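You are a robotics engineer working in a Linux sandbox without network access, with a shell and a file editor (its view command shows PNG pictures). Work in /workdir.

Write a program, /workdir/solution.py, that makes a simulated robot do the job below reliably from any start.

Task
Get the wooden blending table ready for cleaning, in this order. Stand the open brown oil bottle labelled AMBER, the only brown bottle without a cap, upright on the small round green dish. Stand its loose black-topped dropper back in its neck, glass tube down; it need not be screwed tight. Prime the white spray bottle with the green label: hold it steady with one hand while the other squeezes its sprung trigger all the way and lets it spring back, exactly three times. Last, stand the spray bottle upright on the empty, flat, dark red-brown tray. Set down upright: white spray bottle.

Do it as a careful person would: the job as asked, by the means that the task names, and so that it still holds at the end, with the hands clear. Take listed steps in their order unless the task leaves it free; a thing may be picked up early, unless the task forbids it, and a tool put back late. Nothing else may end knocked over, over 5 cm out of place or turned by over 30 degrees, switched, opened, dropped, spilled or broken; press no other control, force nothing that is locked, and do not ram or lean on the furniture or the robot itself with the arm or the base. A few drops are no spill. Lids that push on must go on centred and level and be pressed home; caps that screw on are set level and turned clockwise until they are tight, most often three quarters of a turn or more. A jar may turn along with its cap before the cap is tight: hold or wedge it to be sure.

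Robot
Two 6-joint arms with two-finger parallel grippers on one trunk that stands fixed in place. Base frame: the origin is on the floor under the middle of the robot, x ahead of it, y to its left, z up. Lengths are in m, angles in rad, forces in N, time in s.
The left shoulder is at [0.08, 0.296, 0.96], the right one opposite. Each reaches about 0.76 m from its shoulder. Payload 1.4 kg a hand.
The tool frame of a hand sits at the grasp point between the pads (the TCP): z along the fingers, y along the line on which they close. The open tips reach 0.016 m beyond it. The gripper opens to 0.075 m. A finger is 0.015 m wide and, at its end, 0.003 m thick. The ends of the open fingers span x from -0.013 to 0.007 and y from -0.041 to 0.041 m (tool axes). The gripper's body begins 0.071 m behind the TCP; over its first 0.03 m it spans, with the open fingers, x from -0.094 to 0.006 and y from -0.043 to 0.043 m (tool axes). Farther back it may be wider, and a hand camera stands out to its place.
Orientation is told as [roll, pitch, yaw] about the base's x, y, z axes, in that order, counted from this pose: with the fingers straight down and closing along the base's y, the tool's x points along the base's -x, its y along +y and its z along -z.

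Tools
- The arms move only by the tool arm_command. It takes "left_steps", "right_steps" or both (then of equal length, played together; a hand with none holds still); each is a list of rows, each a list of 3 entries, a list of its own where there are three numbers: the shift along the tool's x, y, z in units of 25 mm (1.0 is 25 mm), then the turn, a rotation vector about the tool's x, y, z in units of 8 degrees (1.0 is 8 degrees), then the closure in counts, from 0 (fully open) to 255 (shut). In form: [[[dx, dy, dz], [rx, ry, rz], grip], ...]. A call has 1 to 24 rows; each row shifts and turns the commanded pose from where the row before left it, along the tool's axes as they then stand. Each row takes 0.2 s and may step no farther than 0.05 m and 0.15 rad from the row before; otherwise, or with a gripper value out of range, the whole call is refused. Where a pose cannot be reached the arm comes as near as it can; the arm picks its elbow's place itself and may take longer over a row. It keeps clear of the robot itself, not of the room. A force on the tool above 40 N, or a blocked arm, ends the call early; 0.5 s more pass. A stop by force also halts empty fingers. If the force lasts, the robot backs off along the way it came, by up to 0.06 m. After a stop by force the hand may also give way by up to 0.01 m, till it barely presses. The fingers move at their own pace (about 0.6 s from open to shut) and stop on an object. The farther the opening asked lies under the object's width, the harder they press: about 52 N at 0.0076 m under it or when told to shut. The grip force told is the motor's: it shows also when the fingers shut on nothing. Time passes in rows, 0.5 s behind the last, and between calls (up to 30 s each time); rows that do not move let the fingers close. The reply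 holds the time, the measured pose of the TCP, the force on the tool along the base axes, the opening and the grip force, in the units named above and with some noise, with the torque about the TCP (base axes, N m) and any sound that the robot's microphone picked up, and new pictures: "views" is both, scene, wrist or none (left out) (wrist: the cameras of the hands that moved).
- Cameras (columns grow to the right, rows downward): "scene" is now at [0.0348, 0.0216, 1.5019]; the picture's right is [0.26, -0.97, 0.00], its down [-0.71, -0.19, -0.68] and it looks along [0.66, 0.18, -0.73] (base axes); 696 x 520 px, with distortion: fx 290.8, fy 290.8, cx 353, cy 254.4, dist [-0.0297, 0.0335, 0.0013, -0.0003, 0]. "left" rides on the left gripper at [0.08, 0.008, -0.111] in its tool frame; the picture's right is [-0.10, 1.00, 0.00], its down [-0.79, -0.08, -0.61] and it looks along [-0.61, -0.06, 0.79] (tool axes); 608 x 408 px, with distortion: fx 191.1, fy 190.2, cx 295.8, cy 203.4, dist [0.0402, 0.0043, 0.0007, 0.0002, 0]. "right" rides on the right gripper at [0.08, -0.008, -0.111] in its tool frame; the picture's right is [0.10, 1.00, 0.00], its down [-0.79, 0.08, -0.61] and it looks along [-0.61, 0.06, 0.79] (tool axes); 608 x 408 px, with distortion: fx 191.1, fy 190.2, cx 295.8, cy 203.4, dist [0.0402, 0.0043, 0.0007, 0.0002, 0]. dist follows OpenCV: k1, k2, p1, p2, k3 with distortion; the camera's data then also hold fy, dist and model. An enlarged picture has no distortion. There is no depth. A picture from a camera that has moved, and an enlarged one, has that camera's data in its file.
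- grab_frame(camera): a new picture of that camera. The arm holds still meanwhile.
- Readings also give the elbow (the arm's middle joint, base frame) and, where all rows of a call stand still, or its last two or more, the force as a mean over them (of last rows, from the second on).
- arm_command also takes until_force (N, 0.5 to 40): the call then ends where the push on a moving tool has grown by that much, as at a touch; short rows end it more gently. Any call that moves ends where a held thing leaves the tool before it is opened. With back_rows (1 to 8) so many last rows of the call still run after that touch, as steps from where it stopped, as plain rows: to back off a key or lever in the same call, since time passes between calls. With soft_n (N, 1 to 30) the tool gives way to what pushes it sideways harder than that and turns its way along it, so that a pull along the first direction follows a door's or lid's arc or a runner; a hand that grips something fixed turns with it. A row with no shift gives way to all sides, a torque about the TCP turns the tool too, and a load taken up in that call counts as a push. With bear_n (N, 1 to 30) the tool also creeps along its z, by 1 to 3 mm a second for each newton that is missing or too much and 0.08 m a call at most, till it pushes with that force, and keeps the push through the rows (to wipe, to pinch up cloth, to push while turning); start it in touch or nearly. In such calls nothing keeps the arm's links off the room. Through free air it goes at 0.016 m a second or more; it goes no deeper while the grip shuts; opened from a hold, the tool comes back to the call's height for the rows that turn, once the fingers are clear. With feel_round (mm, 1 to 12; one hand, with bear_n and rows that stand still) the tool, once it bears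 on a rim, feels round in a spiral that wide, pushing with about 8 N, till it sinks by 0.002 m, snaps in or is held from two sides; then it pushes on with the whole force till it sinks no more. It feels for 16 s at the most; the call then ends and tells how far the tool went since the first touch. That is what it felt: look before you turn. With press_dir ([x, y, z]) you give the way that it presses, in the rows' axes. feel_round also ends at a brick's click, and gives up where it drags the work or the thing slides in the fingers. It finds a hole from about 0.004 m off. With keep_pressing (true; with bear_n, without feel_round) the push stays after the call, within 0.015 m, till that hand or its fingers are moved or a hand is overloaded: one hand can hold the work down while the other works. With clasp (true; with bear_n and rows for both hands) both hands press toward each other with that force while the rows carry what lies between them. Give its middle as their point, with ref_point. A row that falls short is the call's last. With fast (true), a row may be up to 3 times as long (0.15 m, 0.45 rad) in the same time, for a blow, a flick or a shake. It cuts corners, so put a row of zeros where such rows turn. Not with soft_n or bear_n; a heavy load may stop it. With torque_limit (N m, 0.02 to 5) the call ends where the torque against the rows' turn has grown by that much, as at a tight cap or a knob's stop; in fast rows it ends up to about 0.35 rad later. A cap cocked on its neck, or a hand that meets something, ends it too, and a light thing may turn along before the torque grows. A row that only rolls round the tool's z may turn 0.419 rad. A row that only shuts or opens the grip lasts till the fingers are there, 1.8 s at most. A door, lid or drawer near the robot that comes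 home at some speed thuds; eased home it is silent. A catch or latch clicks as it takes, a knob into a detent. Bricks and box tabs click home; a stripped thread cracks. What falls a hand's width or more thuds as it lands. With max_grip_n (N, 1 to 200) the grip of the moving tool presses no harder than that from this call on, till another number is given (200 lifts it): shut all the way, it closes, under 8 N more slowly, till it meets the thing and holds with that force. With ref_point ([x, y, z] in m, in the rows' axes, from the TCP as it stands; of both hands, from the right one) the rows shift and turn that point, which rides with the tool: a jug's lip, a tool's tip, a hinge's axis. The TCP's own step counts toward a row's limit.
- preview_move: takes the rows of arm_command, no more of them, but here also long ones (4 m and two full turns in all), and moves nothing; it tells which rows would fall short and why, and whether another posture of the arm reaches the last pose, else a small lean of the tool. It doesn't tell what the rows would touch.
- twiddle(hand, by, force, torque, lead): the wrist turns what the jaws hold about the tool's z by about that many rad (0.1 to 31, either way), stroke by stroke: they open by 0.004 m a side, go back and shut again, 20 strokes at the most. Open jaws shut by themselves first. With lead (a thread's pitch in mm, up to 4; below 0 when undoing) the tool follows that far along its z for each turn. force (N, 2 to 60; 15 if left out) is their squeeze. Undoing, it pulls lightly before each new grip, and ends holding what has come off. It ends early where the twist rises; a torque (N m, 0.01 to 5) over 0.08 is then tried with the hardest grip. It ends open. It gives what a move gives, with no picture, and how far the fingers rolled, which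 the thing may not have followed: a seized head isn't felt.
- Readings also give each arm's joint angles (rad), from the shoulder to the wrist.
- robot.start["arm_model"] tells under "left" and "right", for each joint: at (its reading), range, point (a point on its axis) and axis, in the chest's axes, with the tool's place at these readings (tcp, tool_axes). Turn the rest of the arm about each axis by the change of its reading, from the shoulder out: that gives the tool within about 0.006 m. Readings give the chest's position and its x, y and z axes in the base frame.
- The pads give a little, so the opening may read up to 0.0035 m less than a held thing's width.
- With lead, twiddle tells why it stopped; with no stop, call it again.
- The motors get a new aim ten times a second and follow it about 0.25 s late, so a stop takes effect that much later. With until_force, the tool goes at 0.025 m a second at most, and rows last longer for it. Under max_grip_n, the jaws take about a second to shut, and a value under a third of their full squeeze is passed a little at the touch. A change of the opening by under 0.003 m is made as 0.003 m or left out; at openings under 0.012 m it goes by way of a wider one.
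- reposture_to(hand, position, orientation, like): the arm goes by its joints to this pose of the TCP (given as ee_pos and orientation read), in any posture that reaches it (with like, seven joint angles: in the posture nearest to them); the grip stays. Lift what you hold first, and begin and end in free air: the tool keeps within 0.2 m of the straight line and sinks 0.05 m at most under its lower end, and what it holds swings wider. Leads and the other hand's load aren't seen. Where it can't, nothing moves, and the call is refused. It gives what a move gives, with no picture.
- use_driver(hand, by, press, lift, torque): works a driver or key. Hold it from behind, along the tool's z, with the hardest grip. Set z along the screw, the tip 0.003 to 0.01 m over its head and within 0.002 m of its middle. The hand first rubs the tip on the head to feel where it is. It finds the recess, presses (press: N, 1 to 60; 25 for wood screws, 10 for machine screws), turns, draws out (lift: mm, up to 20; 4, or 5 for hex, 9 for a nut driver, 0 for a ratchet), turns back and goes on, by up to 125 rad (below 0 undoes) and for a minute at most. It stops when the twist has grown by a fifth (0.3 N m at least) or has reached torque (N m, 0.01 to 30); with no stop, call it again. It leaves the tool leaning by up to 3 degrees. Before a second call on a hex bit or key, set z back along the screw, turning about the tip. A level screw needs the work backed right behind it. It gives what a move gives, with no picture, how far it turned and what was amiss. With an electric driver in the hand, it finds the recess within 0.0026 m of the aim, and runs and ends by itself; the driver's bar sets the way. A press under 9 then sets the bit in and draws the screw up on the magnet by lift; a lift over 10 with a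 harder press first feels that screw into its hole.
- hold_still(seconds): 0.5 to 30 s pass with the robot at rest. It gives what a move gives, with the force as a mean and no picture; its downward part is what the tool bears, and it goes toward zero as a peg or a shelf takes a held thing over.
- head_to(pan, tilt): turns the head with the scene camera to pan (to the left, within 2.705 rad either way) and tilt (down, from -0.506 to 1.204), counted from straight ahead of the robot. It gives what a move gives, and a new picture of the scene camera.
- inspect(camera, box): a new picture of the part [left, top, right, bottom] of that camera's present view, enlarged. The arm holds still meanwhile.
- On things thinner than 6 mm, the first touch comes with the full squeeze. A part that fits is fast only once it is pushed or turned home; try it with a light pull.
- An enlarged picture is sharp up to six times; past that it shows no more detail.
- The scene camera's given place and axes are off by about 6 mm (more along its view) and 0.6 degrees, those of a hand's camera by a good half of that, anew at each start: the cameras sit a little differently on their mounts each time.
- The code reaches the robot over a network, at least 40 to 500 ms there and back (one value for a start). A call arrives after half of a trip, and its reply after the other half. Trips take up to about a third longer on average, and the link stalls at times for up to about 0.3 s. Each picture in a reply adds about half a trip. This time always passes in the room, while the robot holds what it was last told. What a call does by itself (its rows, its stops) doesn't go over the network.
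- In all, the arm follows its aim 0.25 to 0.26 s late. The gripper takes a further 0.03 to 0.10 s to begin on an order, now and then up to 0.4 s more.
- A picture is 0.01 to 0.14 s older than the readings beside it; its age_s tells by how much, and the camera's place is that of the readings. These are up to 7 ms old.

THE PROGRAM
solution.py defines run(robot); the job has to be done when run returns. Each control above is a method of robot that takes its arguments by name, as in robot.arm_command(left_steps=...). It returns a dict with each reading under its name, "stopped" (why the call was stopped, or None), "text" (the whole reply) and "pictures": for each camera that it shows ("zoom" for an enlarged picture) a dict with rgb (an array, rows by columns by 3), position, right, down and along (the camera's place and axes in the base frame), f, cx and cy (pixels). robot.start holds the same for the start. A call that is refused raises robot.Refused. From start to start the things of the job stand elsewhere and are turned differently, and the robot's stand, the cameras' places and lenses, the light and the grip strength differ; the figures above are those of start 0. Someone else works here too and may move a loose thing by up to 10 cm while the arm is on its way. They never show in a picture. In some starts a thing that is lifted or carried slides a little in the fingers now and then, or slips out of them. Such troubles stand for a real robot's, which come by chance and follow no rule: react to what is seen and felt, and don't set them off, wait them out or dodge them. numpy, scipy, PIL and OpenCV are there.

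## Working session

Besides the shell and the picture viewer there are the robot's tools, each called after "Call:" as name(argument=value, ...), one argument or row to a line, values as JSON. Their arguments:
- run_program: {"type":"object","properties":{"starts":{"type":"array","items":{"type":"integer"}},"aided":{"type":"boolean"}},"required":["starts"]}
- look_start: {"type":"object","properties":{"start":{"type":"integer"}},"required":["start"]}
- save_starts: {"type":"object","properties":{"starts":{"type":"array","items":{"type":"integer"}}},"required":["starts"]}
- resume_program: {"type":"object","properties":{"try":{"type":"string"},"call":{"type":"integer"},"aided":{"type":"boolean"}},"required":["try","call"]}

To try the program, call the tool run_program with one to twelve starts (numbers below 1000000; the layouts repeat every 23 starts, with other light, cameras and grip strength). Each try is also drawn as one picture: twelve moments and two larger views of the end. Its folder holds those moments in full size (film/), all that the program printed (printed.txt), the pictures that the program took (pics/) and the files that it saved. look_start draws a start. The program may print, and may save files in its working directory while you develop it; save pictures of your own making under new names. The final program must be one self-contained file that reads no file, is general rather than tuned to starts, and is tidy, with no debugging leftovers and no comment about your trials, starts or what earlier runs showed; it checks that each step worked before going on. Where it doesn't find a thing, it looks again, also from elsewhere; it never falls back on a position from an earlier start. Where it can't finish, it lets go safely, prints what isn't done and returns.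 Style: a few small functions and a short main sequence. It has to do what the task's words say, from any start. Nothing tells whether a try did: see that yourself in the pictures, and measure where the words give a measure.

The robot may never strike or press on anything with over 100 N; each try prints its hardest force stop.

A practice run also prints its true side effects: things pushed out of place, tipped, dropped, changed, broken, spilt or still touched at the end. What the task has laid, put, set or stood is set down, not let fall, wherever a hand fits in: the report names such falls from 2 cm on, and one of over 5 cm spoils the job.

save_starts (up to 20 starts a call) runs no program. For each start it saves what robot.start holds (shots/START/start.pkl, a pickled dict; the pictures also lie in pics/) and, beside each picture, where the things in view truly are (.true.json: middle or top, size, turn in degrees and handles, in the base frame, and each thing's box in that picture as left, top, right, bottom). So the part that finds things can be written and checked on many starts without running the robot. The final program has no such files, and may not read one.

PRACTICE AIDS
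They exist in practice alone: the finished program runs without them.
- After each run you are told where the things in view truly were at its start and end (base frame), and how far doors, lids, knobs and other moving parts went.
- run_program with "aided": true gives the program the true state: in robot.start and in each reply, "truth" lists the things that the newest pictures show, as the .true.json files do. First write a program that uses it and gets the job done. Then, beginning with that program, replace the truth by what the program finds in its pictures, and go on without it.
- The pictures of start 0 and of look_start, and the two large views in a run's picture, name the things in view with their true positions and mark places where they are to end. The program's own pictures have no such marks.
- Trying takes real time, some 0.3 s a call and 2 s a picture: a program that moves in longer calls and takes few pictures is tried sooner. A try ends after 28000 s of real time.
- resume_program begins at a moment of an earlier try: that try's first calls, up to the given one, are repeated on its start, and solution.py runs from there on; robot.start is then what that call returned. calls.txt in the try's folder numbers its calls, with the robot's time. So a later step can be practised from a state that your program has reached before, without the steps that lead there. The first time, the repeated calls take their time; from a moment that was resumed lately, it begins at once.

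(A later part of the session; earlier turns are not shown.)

```bash
cd /workdir && cat src/70_moves.py src/80_main.py
```

```text
# ---------------------------------------------------------------- handling

SEAT = {"dish": 0.004, "bottle": 0.020, "tray": 0.004}  # from a target's foot up to the foot of what it bears
CAGE = 0.036  # an opening that leaves the dropper's collar loose between the pads


def legs(bench, arm, goal, without=(), load=None):
    """The stances on the way to goal, round the things and the other arm; with a load, in short legs."""
    others = [(x, y, 0, 0, 0, r, z - r, z + r) for other in bench.arms if other is not arm for x, y, z, r in other.balls[::2]]
    here, blocks = stance_of(arm.pose), bench.blocks(*without) + others
    clear, stances = route(arm, here, goal, blocks, load)
    if clear < min(0.002, room(arm, here, blocks, load)[0] - 0.002):
        raise Setback(f"the {arm.side} arm has no clear way")
    for a, b in zip(stances, stances[1:]):
        way = sweep(arm, a, b, np.linspace(0.05, 1, 20))
        yield from np.array_split(way, 1 if load is None else 1 + int(np.linalg.norm((way[-1] - way[0]) * [12, 12, 0, 3.5, 0])))


def travel(bench, arm, goal, load=None):
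    """Go to a stance; the wrist rolls into and out of steep ones on the spot."""
    def above(stance):
        return np.r_[stance[:2], TABLE + 0.14, bearing(stance[:3] - arm.base), 35 * DEG]

    if stance_of(arm.pose)[4] > STEEP:
        arm.move(pose_at(above(stance_of(arm.pose))), step=0.03)
    for leg in legs(bench, arm, above(goal) if goal[4] > STEEP else goal, (), load):
        arm.follow(list(map(pose_at, leg)), 0.04 if load is None else 0.02)
    if goal[4] > STEEP:
        arm.move(pose_at(goal), step=0.03)


def leave_start(arm):
    arm.follow([pose_at([0.22, arm.pose.p[1], 1.12, 0, 50 * DEG]), pose_at(arm.home)], 0.04)


def confirm(bench, kind):
    """Check with the scene camera, unless the arms hide it, that a thing still stands where it stood."""
    known = bench.things[kind]
    close = bench.close_up(bench.scene, kind, known, 0.03)
    if kind in bench.seen and shown(close, kind, known) > 0.5:
        seen, quality = locate(close, kind, known, 0.012)
        if quality < 0.3 or apart(seen, known) > 0.008:
            raise Setback(f"the {kind} has been moved")


def sight_in(bench, arm, kind, reach):
    """Correct the arm's pose by where its camera shows a thing of the table."""
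    camera, known = bench.cameras[arm], bench.things[kind]
    camera.look()
    seen, quality = locate(bench.close_up(camera, kind, known, reach), kind, known, reach, up=0.015)
    if quality < 0.25 or np.linalg.norm(seen.p - known.p) > reach + 0.012:
        raise Setback(f"the {kind} is not in front of the hand")
    arm.shift = arm.shift + known.p - seen.p


def close_in(bench, arm, kind, grasp, stance):
    """Bring the open fingers to a stance at a thing, looking twice; the tall spray bottle is best seen from afar."""
    arm.jaws(grasp.opening)
    travel(bench, arm, stand_off(grasp, stance))
    arm.grasp = grasp
    bench.handled.add(kind)
    confirm(bench, kind)
    sight_in(bench, arm, kind, 0.032)
    arm.move(pose_at(stand_off(grasp, stance)), near=0.004)
    if kind != "spray":
        arm.move(pose_at(stance), near=0.003)
    sight_in(bench, arm, kind, 0.012)
    arm.shifts.append(arm.shift)
    if kind == "spray":  # line up once more just before the tips pass the trigger
        arm.move(pose_at(0.62 * stance + 0.38 * stand_off(grasp, stance)), near=0.002)
    arm.move(pose_at(stance), near=0.002)
    if np.linalg.norm(arm.pose.p - stance[:3]) > 0.009:
        raise Setback(f"the {arm.side} hand did not get to the {kind}")


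def take_hold(bench, arm, kind, grasp, pose):
    """Grasp a thing; the closing jaws square it to this pose."""
    close_in(bench, arm, kind, grasp, grasp_stance(grasp, pose))
    arm.jaws(0, grasp.force)
    if abs(arm.width - grasp.width) > 0.007:
        raise Setback(f"the fingers did not get the {kind}")
    arm.holding, bench.things[kind] = arm.width - 0.004 if kind == "spray" else 0.005, pose


def let_go(bench, arm):
    """Open the fingers, draw back the way they came, and go home."""
    if arm.grasp:
        arm.jaws(arm.grasp.opening)
        arm.move(pose_at(stand_off(arm.grasp, stance_of(arm.pose))))
    arm.grasp = bench.load = None
    travel(bench, arm, arm.home)
    arm.shift = np.median(arm.shifts or [np.zeros(3)], 0)


class Load:
    """A thing in a hand."""

    def __init__(self, bench, arm, kind, grasp):
        self.bench, self.arm, self.kind, self.grasp = bench, arm, kind, grasp
        self.source, bench.load = bench.things.pop(kind), self
        self.local = self.as_picked = within(arm.pose, self.source)
        self.unloaded, self.backdrop = arm.lead, None

    @property
    def pose(self):
        return riding(self.arm.pose, self.local)

    @property
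    def sunk(self):
        """How far the thing hangs under the height at which it is carried."""
        return TABLE + LIFT[self.kind] - self.pose.p[2]

    def hand_for(self, goal):
        return riding(goal, within(self.pose, self.arm.pose))

    def move(self, goal, **options):
        self.arm.move(self.hand_for(goal), **options)

    def lift(self):
        """Take the weight up little by little, so that the thing stays upright, then raise it."""
        start = self.pose
        for _ in range(15):
            if self.pose.p[2] < start.p[2] + 0.006:
                self.move(shifted(start, 0.012 * UP))
        self.move(Pose(np.r_[start.p[:2], TABLE + LIFT[self.kind]], start.R), near=0.004)

    def carry_over(self, goal, target):
        """Carry the thing over goal, and see before each leg whether it has slid down in the fingers."""
        for leg in legs(self.bench, self.arm, hover(self.kind, self.grasp, goal), [target], load_of(self.kind, self.grasp)):
            self.sight(None, 0.03)
            if self.sunk > 0.012:
                self.lift()
            leg[:, 2] = self.arm.pose.p[2] + self.sunk
            self.arm.follow(list(map(pose_at, leg)), 0.02)

    def sight_by_hand(self, target, reach):
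        """Measure where the bottle or dropper sits in the fingers and where it is over its target."""
        bench, camera, shape = self.bench, self.bench.cameras[self.arm], SHAPES[self.kind]
        if target:
            sight_in(bench, self.arm, target, reach)
        else:
            camera.look()
        close = camera.zoom(cloud_of(self.kind, self.pose), 0.02)
        picked, spread = riding(self.arm.pose, self.as_picked), spread_of(0.004, 0.02, 0.025)
        pose, quality = fit([close], shape, picked, spread, slide(close, shape, self.pose, 0.018)[1])
        if target == "bottle":
            side = bench.scene.zoom(place(pose, np.outer([-0.02, 0.06], UP)), 0.015)
            line = tube_line(side, self.backdrop, pose, 0.01)
            spread[3:5] = 0.015, 0.025 + 0.04 * line[3].mean()  # the tube shows how it has swung between the pads
            pose, quality = fit([close], shape, picked, spread, pose, [(side, line)], rot(stance_of(self.arm.pose)[3] * UP))
        if quality > 0.3:
            self.local = within(self.arm.pose, pose)

    def sight_by_head(self, reach, stands=False):
        """Measure how the spray bottle hangs in the fingers; the arm tells its distance, or else the ground it stands on."""
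        self.bench.cameras[self.arm].look()
        close, grasped = self.bench.scene.zoom(cloud_of("spray", self.pose), reach + 0.01), self.grasp.height * UP
        seen = locate(close, "spray", self.pose, reach)[0]
        for _ in range(4):
            seen, quality = fit([close], SHAPES["spray"], self.pose, spread_of(0.03, 0.03, 0.08, 0.3), seen)
        if quality > 0.55:
            ray, miss = place(seen, middle_of(SHAPES["spray"])) - close.view.position, place(seen, grasped) - place(self.pose, grasped)
            known = UP if stands else ray * [1, 1, 0]
            back = -ray * (miss @ known) / (ray @ known)
            self.arm.shift = self.arm.shift + (miss + back) * [1, 1, 0]
            self.local = within(self.arm.pose, shifted(seen, back))

    def sight(self, target, reach):
        if self.kind == "spray":
            self.sight_by_head(reach)
        else:
            self.sight_by_hand(target, reach)

    def align(self, goal, target, above, near):
        """Bring the thing to stand square over goal."""
        for reach in (0.03, 0.01, 0.01, 0.01):
            self.sight(target, reach)
            if reach < 0.03 and apart(self.pose, goal) < near:
                return
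            self.move(shifted(goal, above * UP), near=0.0012)

    def lower(self, goal):
        """Go down till something bears the thing."""
        self.move(shifted(goal, 0.006 * UP), step=0.008, near=0.004)
        self.arm.ease(self.hand_for(shifted(goal, -0.005 * UP)), self.unloaded)
        rest = self.pose
        self.local = within(self.arm.pose, Pose(np.r_[rest.p[:2], goal.p[2]], rest.R))
        if rest.p[2] > goal.p[2] + (0.014 if self.kind == "spray" else 0.008):
            raise Setback(f"the {self.kind} came to rest too high")

    def thread(self, goal):
        """Picture the space over the neck without the tube, then lead the tube down till the collar is at the rim."""
        above = self.pose
        self.move(shifted(above, 0.045 * UP))
        self.backdrop = self.bench.scene.zoom(place(goal, np.outer([0.06, 0.14], UP)), 0.02)
        self.move(above, near=0.004)
        self.align(goal, "bottle", 0.083, 0.0012)
        for height in (0.079, 0.076, 0.074, 0.071, 0.066, 0.06, 0.052, 0.035, 0.02):
            self.move(shifted(goal, height * UP), step=0.008)
            if self.pose.p[2] > goal.p[2] + height + 0.007:
                raise Setback("the tube missed the neck")
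        self.move(shifted(goal, 0.0095 * UP), step=0.008, near=0.001)

    def set_down(self, goal, target):
        """Carry the thing over goal and lower it there; the fingers stay shut."""
        self.carry_over(goal, target)
        if target:
            confirm(self.bench, target)
        if target == "bottle":
            self.thread(goal)
        else:
            self.align(goal, target, 0.018, 0.003 if target else 0.008)
            self.lower(goal)
        if target == "tray":
            self.sight_by_head(0.015, stands=True)
            if apart(self.pose, goal) > 0.011 or lean(self.pose) > 5 * DEG:
                raise Setback("the spray bottle is not in the middle of the tray")
        self.bench.things[self.kind], self.bench.placed[self.kind], self.bench.load = goal, bool(target), None


def collar_down(bench, arm):
    """Whether the hand's camera shows the dropper upright, with its collar down over the neck."""
    sight_in(bench, arm, "bottle", 0.006)
    seat = shifted(bench.things["bottle"], SEAT["bottle"] * UP)
    close = bench.cameras[arm].zoom(cloud_of("dropper", seat), 0.02)
    pose, quality = fit([close], SHAPES["dropper"], seat, spread_of(0.002, 0.002, 0.03))
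    return quality > 0.47 and lean(pose) < 5 * DEG and pose.p[2] < seat.p[2] + 0.0015


def settle(bench, arm, stance):
    """Leave the collar loose on the rim and nudge it from both sides till it sinks over the neck."""
    arm.jaws(CAGE)
    middle, ahead = pose_at(raised(stance, 0.004)), level(stance[3])
    for _ in range(8):
        bench.seated = collar_down(bench, arm)
        if bench.seated:
            return
        for along, aside in ((-3, -8), (3, -8), (3, 8), (-3, 8), (0, 0)):
            arm.move(shifted(middle, (along * ahead + aside * middle.R[:, 1]) / 1000), step=0.006, near=0.002)


# ---------------------------------------------------------------- choosing where things go

def seats(bench, target):
    """The poses in which a thing may stand on or in its target, and what each costs."""
    askew = np.tile(np.arange(-15, 16, 5), 2) * DEG if target == "tray" else 0 * AROUND
    turns = askew + np.repeat([0, np.pi], 7) if target == "tray" else AROUND
    foot, axes = bench.things[target]
    return [Pose(foot + SEAT[target] * UP, axes @ rot(UP * turn)) for turn in turns], 3 * np.abs(askew)


def hidden_place(bench):
    """A point of the table that the spray bottle hides from the head."""
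    return bench.things["spray"].p * [1.4, 1.4, 1]


def shadow(bench):
    """A block for whatever may stand behind the spray bottle, as long as a thing is missing."""
    if len(bench.things) == len(THINGS) or "spray" not in bench.things:
        return []
    foot = bench.things["spray"].p
    return [(*(foot + 0.28 * level(bearing(foot)))[:2], bearing(foot), 0.17, 0.02, 0.02, TABLE, TABLE + 0.11)]


def free_spots(bench, kind):
    """Poses on the bare table, well away from its edge and from the other things."""
    blocks, radius = bench.blocks(kind) + shadow(bench), 0.075 if kind == "spray" else 0.05
    points = [(x, y) for x in np.arange(bench.edge + 0.07, 0.62, 0.03) for y in np.arange(-0.24, 0.25, 0.03)
              if gaps(np.array([(x, y, TABLE + z, radius) for z in (-0.02, 0.05)]), blocks).min() > 0]
    return [standing(point, yaw) for point in points for yaw in YAWS.get(kind, AROUND)]


def plan_move(bench, kind, goals, costs, target=None):
    onto = blocks_of(target, bench.things[target]) if target else []
    blocks = bench.blocks(kind, target) + (shadow(bench) if kind == "spray" else [])
    return plan_carry(bench.arms, kind, bench.things[kind], goals, costs, blocks, onto)


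def onward_merits(bench, poses):
    """For each pose of the spray bottle, how well it can be taken from there to the tray."""
    blocks, best = bench.blocks("spray", "tray"), np.full(len(poses), -np.inf)
    for arm in bench.arms:
        for grasp in GRASPS["spray"]:
            put = put_merits(arm, "spray", grasp, seats(bench, "tray")[0], blocks).max()
            if put > -np.inf:
                best = np.maximum(best, put + put_merits(arm, "spray", grasp, poses, blocks) - grasp.cost)
    return best


def plan_righting(bench, kind, target):
    """How to take a fallen thing so that it can be turned upright, or else to lay it where that can be done; or None."""
    fallen, (steep, upright) = FALLEN[kind], RIGHTING[kind]
    blocks, (foot, axes) = bench.blocks(fallen), bench.things[fallen]
    onward = [put_merits(arm, kind, upright, seats(bench, target)[0], bench.blocks(fallen, target)).max() for arm in bench.arms]
    onward = np.clip(onward, -1 if kind == "bottle" else None, 0)[:, None]  # the bottle can be stood down on the way

    def merits_of(poses):
        ends = [standing(pose.p, bearing(pose.p - arm.base)) for arm in bench.arms for pose in poses]
        return ends, onward + [np.minimum(put_merits(arm, fallen, steep, poses, blocks), put_merits(arm, kind, upright, part, blocks))
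                               for arm, part in zip(bench.arms, (ends[:len(poses)], ends[len(poses):]))]

    lies = [Pose(foot, axes @ rot(UP * turn * DEG)) for turn in (0, 10, -10, 20, -20)]
    for lie in lies[:3]:
        ends, merits = merits_of([lie])
        if merits.max() > -np.inf:
            return Carry(bench.arms[merits.argmax()], fallen, steep, lie, ends[merits.argmax()])
    spots = free_spots(bench, fallen)
    costs = -2 * merits_of(spots)[1].max(0) if spots else []
    return next(filter(None, (plan_carry(bench.arms, fallen, lie, spots, costs, blocks, []) for lie in lies)), None)


def times_tried(bench, pose):
    """How often the spray bottle has stood like this when it was in the way or was to be primed."""
    return sum(apart(pose, tried) < 0.05 for tried in bench.tried)


def nearness(poses, a, b):
    """For each pose, 1 if it stands on the line from a to b, down to 0 at some distance from it."""
    points, way = np.array([pose.p - a for pose in poses])[:, :2], (b - a)[:2]
    share = (points @ way / (way @ way + 1e-9)).clip(0, 1)
    return ramp(np.linalg.norm(points - share[:, None] * way, axis=1), 0.24, 0.06)


# ---------------------------------------------------------------- the steps

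LUCK = np.random.default_rng(0)  # varies the side from which the dropper is tried again


def new_seat(load, target):
    """Find the target again and choose a seat on it that suits the grasp, or None."""
    bench = load.bench
    bench.survey([target])
    if target not in bench.seen:
        load.carry_over(load.source, target)
        bench.survey([target])
    if target not in bench.things:
        return None
    goals, costs = seats(bench, target)
    merits = put_merits(load.arm, load.kind, load.grasp, goals, bench.blocks(target)) - costs
    merits += (target == "bottle") * LUCK.random(len(goals))
    return goals[merits.argmax()] if merits.max() > -np.inf else None


def deliver(load, goal, target):
    """Take a load to goal, or to a seat on target that is chosen anew; if that can't be done, put it back."""
    patience = 9 if load.kind == "dropper" else 4
    for attempt in range(patience + 3):
        try:
            load.lift()
            if target and (attempt or not goal):
                goal = new_seat(load, target)
            if not goal or attempt >= patience:
                goal, target = load.source, None
            load.set_down(goal, target)
            break
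        except Setback as trouble:
            if not load.arm.holding:
                raise
            print(trouble)
    if target == "bottle":
        settle(load.bench, load.arm, grasp_stance(load.grasp, goal))
    let_go(load.bench, load.arm)


def carry(bench, plan, target=None):
    if not plan:
        raise Setback("there is no way to reach and carry the thing")
    take_hold(bench, *plan[:4])
    deliver(Load(bench, *plan[:3]), plan.goal, target)


def lay_nearer(bench, plan):
    arm, kind, grasp, source, goal = plan
    take_hold(bench, arm, kind, grasp, source)
    del bench.things[kind]
    arm.move(pose_at(hover(kind, grasp, source)), near=0.004)
    travel(bench, arm, hover(kind, grasp, goal), load_of(kind, grasp))
    arm.move(pose_at(grasp_stance(grasp, goal)), step=0.008, near=0.004)
    bench.things[kind] = goal
    let_go(bench, arm)


def stand_up(bench, plan, kind, target):
    """Take a fallen thing from above, turn it upright in the air and carry it on to its target."""
    arm, grasp = plan.arm, RIGHTING[kind][1]
    take_hold(bench, *plan[:4])
    del bench.things[plan.kind]
    arm.move(shifted(arm.pose, 0.05 * UP))
    arm.move(pose_at(hover(kind, grasp, plan.goal)), step=0.02)
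    arm.grasp, bench.things[kind] = grasp, riding(arm.pose, within(pose_at(grasp_stance(grasp, plan.goal)), plan.goal))
    load = Load(bench, arm, kind, grasp)
    load.source = plan.goal
    deliver(load, None, target)


def clear_away(bench, kind):
    """Stand the spray bottle where it neither hides nor hinders the other things, least of all this one."""
    where = {other: bench.things[other].p if other in bench.things else hidden_place(bench) for other in THINGS}
    spots = free_spots(bench, "spray")
    costs = 8 * np.max([nearness(spots, 0 * UP, where[other]) for other in ("bottle", "dish", "dropper")], 0)
    for other in {kind, "dropper"}:
        ends = np.array([where[other], where["dish"]])
        base = min((arm.base for arm in bench.arms), key=lambda base: np.linalg.norm(ends - base, axis=1).max())
        lines = [ends, (base, ends[0]), (base, ends[1])]
        costs += (10 if other == kind else 5) * np.max([nearness(spots, *line) for line in lines], 0)
    bench.tried.append(bench.things["spray"])
    costs += 8 * np.array([times_tried(bench, spot) for spot in spots])
    costs -= 0.3 * priming_merits(bench.arms, spots, bench.blocks("spray"))[0].clip(-1)
    carry(bench, plan_move(bench, "spray", spots, costs))
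    bench.clearings += 1


def restand_spray(bench):
    """Stand the spray bottle where both hands can prime it and from where it can go to the tray."""
    spots = free_spots(bench, "spray")
    merits = np.array([-2 * apart(spot, bench.things["spray"]) - times_tried(bench, spot) for spot in spots])
    if bench.strokes < 3:
        merits += priming_merits(bench.arms, spots, bench.blocks("spray"))[0]
    keep = np.argsort(-merits)[:400 if bench.strokes < 3 else None]
    spots, merits = [spots[k] for k in keep], merits[keep]
    if "tray" in bench.things:
        merits += 0.5 * onward_merits(bench, spots).clip(-4)
    carry(bench, plan_move(bench, "spray", spots, -merits))


def search(bench, kind):
    """Look for a thing with the hands' cameras."""
    for arm in bench.arms:
        for heading in (-30 * DEG * np.sign(arm.base[1]), 0):
            travel(bench, arm, np.r_[arm.base + 0.24 * level(heading) + 0.19 * UP, heading, 40 * DEG])
            found = bench.find(bench.cameras[arm], bench.cameras[arm].look(), kind)
            travel(bench, arm, arm.home)
            if found:
                return
    raise Setback(f"the {kind} is not to be seen")


def bring(bench, kind, target):
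    """Put a thing onto or into its target, or else do what must come before that."""
    missing = [other for other in (THINGS if kind == "bottle" else (kind, target)) if not bench.knows(other)]
    may_clear = kind != "spray" and "spray" in bench.things and bench.clearings < 3
    if missing and may_clear and not bench.clearings:
        return clear_away(bench, kind)
    for other in missing:
        search(bench, other)
    plan = plan_move(bench, kind, *seats(bench, target), target) if kind in bench.things else plan_righting(bench, kind, target)
    if plan and plan.kind == kind:
        carry(bench, plan, target)
    elif plan and plan.grasp.pitch > STEEP:
        stand_up(bench, plan, kind, target)
    elif plan:
        lay_nearer(bench, plan)
    elif may_clear:
        clear_away(bench, kind)
    elif kind == "spray":
        restand_spray(bench)
    elif kind not in bench.things:
        raise Setback(f"the fallen {kind} is out of reach")
    else:
        spots = free_spots(bench, kind)
        costs = np.array([10 * (abs(spot.p[1]) + apart(spot, bench.things[target])) for spot in spots])
        carry(bench, plan_move(bench, kind, spots, costs))


def seat_dropper(bench):
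    if not placed(bench, "dropper", "bottle"):
        return bring(bench, "dropper", "bottle")
    goals, blocks = seats(bench, "bottle")[0], bench.blocks("dropper", "bottle")
    grasp = next(grasp for grasp in GRASPS["dropper"] if grasp.pitch > 32 * DEG)
    merits = np.array([put_merits(arm, "dropper", grasp, goals, blocks) + 2 * LUCK.random(len(goals)) for arm in bench.arms])
    if merits.max() == -np.inf:
        raise Setback("the dropper is out of reach")
    side, k = np.unravel_index(merits.argmax(), merits.shape)
    arm, stance = bench.arms[side], grasp_stance(grasp, goals[k])
    close_in(bench, arm, "bottle", grasp, raised(stance, 0.004))
    settle(bench, arm, stance)
    let_go(bench, arm)


def prime(bench):
    """One hand holds the body while the other pinches the trigger against the collar and lets it spring back."""
    if "spray" not in bench.things:
        search(bench, "spray")
    (merit_here,), (way,) = priming_merits(bench.arms, [bench.things["spray"]], bench.blocks("spray"))
    if merit_here < 1.3 or times_tried(bench, bench.things["spray"]) > 1:
        return restand_spray(bench)
    bench.tried.append(bench.things["spray"])
    holder, hold, squeezer, pinch = way
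    take_hold(bench, holder, "spray", hold, bench.things["spray"])
    close_in(bench, squeezer, "spray", pinch, grasp_stance(pinch, bench.things["spray"]))
    while bench.strokes < 3:
        full = squeezer.jaws(0, pinch.force) or abs(squeezer.width - pinch.width) < 0.002
        if not (squeezer.jaws(OPEN) or full):
            raise Setback("the trigger did not go all the way")
        bench.strokes += 1
    let_go(bench, squeezer)
    let_go(bench, holder)


def placed(bench, kind, target):
    """Whether a thing stood on or in its target when both were last seen."""
    if kind in bench.things and target in bench.things:
        local = within(bench.things[target], bench.things[kind])
        base = place(local, SHAPES["spray"][0][1][:48])
        bench.placed[kind] = (np.abs(base[:, :2]) < [0.069, 0.049]).all() if target == "tray" else np.hypot(*local.p[:2]) < 0.021
    return bench.placed.get(kind, False)


def withdraw(bench):
    """Open the hands, the higher one first, and take them clear of the table."""
    for arm in sorted(bench.arms, key=lambda arm: -arm.pose.p[2]):
        for _ in range(2):
            try:
                if arm.grasp or np.linalg.norm(arm.pose.p - arm.home[:3]) > 0.06:
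                    let_go(bench, arm)
                break
            except Setback as trouble:
                print(trouble)


TURNS = 16
STEPS = [
    ("stand the bottle on the dish", lambda b: placed(b, "bottle", "dish"), lambda b: bring(b, "bottle", "dish")),
    ("stand the dropper in the neck", lambda b: placed(b, "dropper", "bottle") and b.seated, seat_dropper),
    ("prime the spray bottle", lambda b: b.strokes == 3, prime),
    ("stand the spray bottle on the tray", lambda b: placed(b, "spray", "tray"), lambda b: bring(b, "spray", "tray")),
]


def run(robot):
    bench = Bench(robot)
    for arm in bench.arms:
        leave_start(arm)
    bench.survey()
    bench.gauge()
    for turns_left in range(TURNS, -1, -1):
        bench.survey()
        to_do = [(name, act) for name, done, act in STEPS if not done(bench)]
        if not to_do or not turns_left:
            break
        try:
            to_do[0][1](bench)
        except Setback as trouble:
            print(trouble)
            withdraw(bench)
    print("Not done: " + "; ".join(name for name, _ in to_do) if to_do else "Done.")
```

```bash
cd /workdir; ls dev; cat dev/hook.py dev/res.py dev/build.sh dev/p.sh; ls runs | tail -15
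```

```text
_lib.py
arm0.py
base.py
big.py
build.sh
c2.py
c3.py
c4.py
calib.py
cm.py
col.py
d1.py
d2.py
data.py
dbg.py
dbg2.py
e.py
e1.py
e2.py
e3.py
e4.py
e5.py
e6.py
e7.py
e8.py
e9.py
ed.py
f1.py
f2.py
f3.py
f4.py
f5.py
f6.py
f7.py
g1.py
g2.py
g3.py
g4.py
g5.py
g6.py
h1.py
hook.py
joints.py
lay0.pkl
lay1.pkl
lay10.pkl
lay11.pkl
lay12.pkl
lay13.pkl
lay14.pkl
lay15.pkl
lay16.pkl
lay17.pkl
lay18.pkl
lay19.pkl
lay2.pkl
lay20.pkl
lay21.pkl
lay22.pkl
lay3.pkl
lay4.pkl
lay5.pkl
lay6.pkl
lay7.pkl
lay8.pkl
lay9.pkl
manh.py
mont.py
only2.py
p.sh
pl.py
pl2.py
pl3.py
prof.py
q1.py
qs.py
rect.py
redo.py
req.py
res.py
sh2.py
show.py
sim.py
sol_021.py
src_027
src_031
t1.py
t2.py
t3.py
t4.py
t5.py
tb.py
tb2.py
tb3.py
tb4.py
topple.py
tr.py
v1.py
v2.py
v3.py
v4.py
v5.py
v6.py
v7.py
v8.py
w1.py
w2.py
w3.py


# ================= DEV HOOK
import pickle, time as _time
np.set_printoptions(precision=3, suppress=True, linewidth=170)
LOG = []; TRUTH = {}; _KEY = {'dropper bottle':'bottle','card dish':'dish','dropper cap':'dropper','trigger bottle of glass cleaner':'spray','card tray':'tray'}
_HALF = dict(bottle=.0465, dish=.005, dropper=.055, spray=.135, tray=.006)
class Spy:
    def __init__(s, robot): s.robot = robot; s.start = robot.start; s.Refused = robot.Refused; s.n = 0; s.t = 0; s.note(robot.start)
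    def note(s, r):
        s.t = r.get('time_s', s.t)
        if r.get('pictures'):
            new = {}
            for t in r.get('truth', []) or []:
                k = 'trigger' if t['name'] == 'spray bottle trigger' else _KEY.get(t['name'])
                if k: new.setdefault(k, []).append(t)
            TRUTH.update(new)
            for P in r['pictures'].values(): P['call'] = s.n
    def __getattr__(s, name):
        def call(**k):
            r = getattr(s.robot, name)(**k); s.n += 1; s.note(r)
            if name == 'arm_command':
                side = 'left' if 'left_steps' in k else 'right'
                LOG.append(dict(what='cmd', n=s.n, side=side, rows=k.get(side+'_steps'), r={a:b for a,b in r.items() if a not in ('pictures','truth')}))
                pass
            if r.get('stopped') or r.get('heard'): say('TEXT', r.get('heard'), r.get('stopped'))
            return r
        return call
_HALF.update({'fallen bottle': 0, 'fallen dropper': 0})
_MID = {'fallen bottle': [-.0095, 0, .0224], 'fallen dropper': [-.019, 0, .008]}
def true_of(k, p):
    k = k.split()[-1]
    return min(TRUTH.get(k) or [dict(centre=[np.nan]*3, yaw=0, tilt=0)], key=lambda t: np.linalg.norm(np.array(t['centre'])-p))
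def off(k, pose):
    t = true_of(k, pose.p)
    return f"-true {((place(pose, np.array(_MID.get(k, _HALF[k]*UP)))-t['centre'])*1000).round(1)} lean {lean(pose)/DEG:.1f}/{t['tilt']}" + (f" yaw {yaw_of(pose)/DEG:.0f}/{t['yaw']%360-180:.0f}" if k in YAWS else '')
OUT = open('log.txt', 'w')
def say(*a): print(f'#{SPY.n} t{SPY.t:.0f}', *a, flush=True, file=OUT)
_vinit = View.__init__
def _v(self, picture, turn=np.eye(3), shift=np.zeros(3)):
    _vinit(self, picture, turn, shift); self.args = (picture, turn, shift)
View.__init__ = _v
_sinit = Sight.__init__
def _s(self, view, wood, covers=()):
    _sinit(self, view, wood, covers); self.args = (view.args, wood, list(covers))
Sight.__init__ = _s
def _plain(p): return None if p is None else (p.p, p.R)
_locate = locate; _fit = fit; _DEPTH = [0]
def _kind(shape): return next((k for k, v in SHAPES.items() if v is shape), '?')
def locate(sight, kind, guess, reach, **k):
    _DEPTH[0] += 1; pose, q = _locate(sight, kind, guess, reach, **k); _DEPTH[0] -= 1
    LOG.append(dict(what='locate', n=SPY.n, sights=[sight.args], kind=kind, guess=_plain(guess), reach=reach, k=k, pose=_plain(pose), q=q, truth=dict(TRUTH)))
    say(f'  locate {kind} q{q:.2f} -guess', ((pose.p-guess.p)*1000).round(1), off(kind, pose))
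    return pose, q
def fit(sights, shape, guess, spread, start=None, lines=(), axes=np.eye(3)):
    pose, q = _fit(sights, shape, guess, spread, start, lines, axes)
    if not _DEPTH[0]:
        kind = _kind(shape)
        LOG.append(dict(what='fit', n=SPY.n, sights=[s.args for s in sights], kind=kind, guess=_plain(guess), spread=spread, start=_plain(start), lines=[(s.args, l) for s, l in lines], pose=_plain(pose), q=q, truth=dict(TRUTH)))
        say(f'  fit {kind} q{q:.2f} -guess', ((pose.p-guess.p)*1000).round(1), off(kind, pose))
    return pose, q
_lower = Load.lower
def _l(self, goal):
    say('lower from', ((self.pose.p-goal.p)*1000).round(1))
    try: _lower(self, goal)
    finally: say('lowered to', ((self.pose.p-goal.p)*1000).round(1))
Load.lower = _l
_jaws = Arm.jaws
def _j(self, opening, force=30):
    heard = _jaws(self, opening, force)
    if force == PINCHES[0].force or getattr(self, 'pinched', 0):
        self.pinched = force == PINCHES[0].force
        if 'truth' in self.robot.start:
            self.robot.grab_frame(camera=self.side); t = true_of('spray', self.pose.p)
            say('PINCH', self.width, TRUTH.get('trigger', [{}])[0].get('now'), t['centre'], t['tilt'], t['yaw'])
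    if opening == 0: say('shut', self.side, self.width, self.reply[self.side+'_gripper_force'], 'shift', (self.shift*1000).round(1), 'turn', (rotvec(self.turn)/DEG).round(1))
    return heard
Arm.jaws = _j
_tube = tube_line
def tube_line(sight, back, pose, reach):
    r = _tube(sight, back, pose, reach); d = ((r[1]-sight.view.pixels(place(pose, r[0])))*r[2]).sum(1)
    say('  tube px', d[[0,-1]].round(1), 'sure', r[3].mean().round(2)); return r
_sight = Load.sight
def _ls(self, target, reach):
    _sight(self, target, reach)
    if target:
        a, b = true_of(self.kind, self.pose.p), true_of(target, self.pose.p)
        est = place(self.pose, _HALF[self.kind]*UP) - self.bench.things[target].p - _HALF[target]*UP
        say('REL est', (est*1000).round(1), 'err', ((est-np.array(a['centre'])+b['centre'])*1000).round(1))
Load.sight = _ls
_carry = carry
def carry(bench, plan, target=None):
    if plan: say('PLAN', plan.kind, '->', target, plan.arm.side, f'z{plan.grasp.height} p{plan.grasp.pitch/DEG:.0f} h{(yaw_of(bench.things[plan.kind])+plan.grasp.heading)/DEG:.0f}->{(yaw_of(plan.goal)+plan.grasp.heading)/DEG:.0f}', bench.things[plan.kind].p[:2], plan.goal.p[:2])
    _carry(bench, plan, target)
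_ln = lay_nearer
def lay_nearer(bench, plan):
    say('PLAN lay', plan.kind, plan.arm.side, f'p{plan.grasp.pitch/DEG:.0f} h{(yaw_of(plan.source)+plan.grasp.heading)/DEG:.0f}->{(yaw_of(plan.goal)+plan.grasp.heading)/DEG:.0f}', plan.source.p[:2], plan.goal.p[:2]); _ln(bench, plan)
_su = stand_up
def stand_up(bench, plan, kind, target):
    say('PLAN up', plan.kind, plan.arm.side, f'h{yaw_of(plan.source)/DEG:.0f}->{yaw_of(plan.goal)/DEG:.0f}', plan.source.p[:2]); _su(bench, plan, kind, target)
_survey = Bench.survey
def _sv(self, *a):
    _survey(self, *a); say('SURVEY', 'unseen', [k for k in THINGS if k not in self.seen], 'gone', [k for k in THINGS if k not in self.things], 'fallen', [k for k in FALLEN.values() if k in self.things], 'edge', round(self.edge, 3), 'clutter', len(self.clutter))
    LOG.append(dict(what='state', n=SPY.n, things={k: _plain(p) for k, p in self.things.items()}, clutter=self.clutter, edge=self.edge, truth=dict(TRUTH)))
Bench.survey = _sv
_cd = collar_down
def collar_down(bench, arm):
    r = _cd(bench, arm); p = bench.things['bottle'].p; a, b = true_of('dropper', p), true_of('bottle', p)
    say('COLLAR', r, 'true', ((np.array(a['centre']) - b['centre']) * 1000).round(), a['tilt'], b['tilt']); return r
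_si = sight_in
def sight_in(bench, arm, kind, reach):
    _si(bench, arm, kind, reach)
    if reach > .02: say('HAND', arm.side, 'shift', (arm.shift*1000).round(1), 'turn', (rotvec(arm.turn)/DEG).round(1))
_fm = Camera.find_mount
def _m(self, view):
    _DEPTH[0] += 1; _fm(self, view); _DEPTH[0] -= 1; say('MOUNT', self.name, (self.offset*1000).round(1))
Camera.find_mount = _m
_init = Setback.__init__
def _sb(self, *a):
    _init(self, *a); say('SETBACK', *a)
Setback.__init__ = _sb
_run = run
def run(robot):
    global SPY
    SPY = Spy(robot)
    try: _run(SPY)
    except Exception:
        import traceback; print(traceback.format_exc()[-900:])
    finally:
        pickle.dump(LOG, open('log.pkl', 'wb'))
TURNS = 12
_gauge = Bench.gauge
def _g(self):
    _gauge(self); say('GAUGE', (self.scene.offset*1000).round(1))
Bench.gauge = _g
_lm = Load.move
def _lmv(self, goal, **k):
    _lm(self, goal, **k)
    if self.kind == 'dropper' and k.get('step') == 0.008: say('  TIP', ((self.pose.p-goal.p)*1000).round(1), round((goal.p[2]-TABLE-.024)*1000))
Load.move = _lmv


# resume support: take the finished steps from the truth
_binit = Bench.__init__
def _b(self, robot):
    robot.start = dict(robot.start, pictures={s: robot.grab_frame(camera=s)['pictures'][s] for s in ('left', 'right')})
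    _binit(self, robot)
    robot.grab_frame(camera='scene')
    self.handled |= {'bottle'}
    d = np.array(TRUTH['dish'][0]['centre']); b = true_of('bottle', d); c = true_of('dropper', d)
    if np.linalg.norm((b['centre'] - d)[:2]) < .02:
        self.things['bottle'] = Pose(np.array(b['centre']) - .0465 * UP, np.eye(3)); self.handled |= {'dropper'}
        if np.linalg.norm((c['centre'] - d)[:2]) < .02:
            self.things['dropper'] = shifted(self.things['bottle'], .02 * UP); self.seated = c['tilt'] < 4
Bench.__init__ = _b
def leave_start(arm): pass
#!/bin/bash
# build.sh [extra files]: solution.py = src + extras
cd /workdir; cat src/*.py "$@" > solution.py; python -m py_compile solution.py && wc -l solution.py
#!/bin/bash
# p.sh RUN [pattern]: key lines of a run's logs
D='PLAN|SETBACK|COLLAR|unseen \[.[a-z]|Error|TEXT [^c]'
for d in /workdir/runs/$(printf %03d $1)_*; do echo "== $d"; grep -E "${2:-$D}" $(ls $d/log.txt $d/printed.txt 2>/dev/null | head -1) | cut -c1-170; done
031_start54
031_start55
031_start56
032_start57
032_start58
032_start59
032_start60
032_start61
032_start62
032_start63
032_start64
032_start65
032_start66
032_start67
032_start68
```

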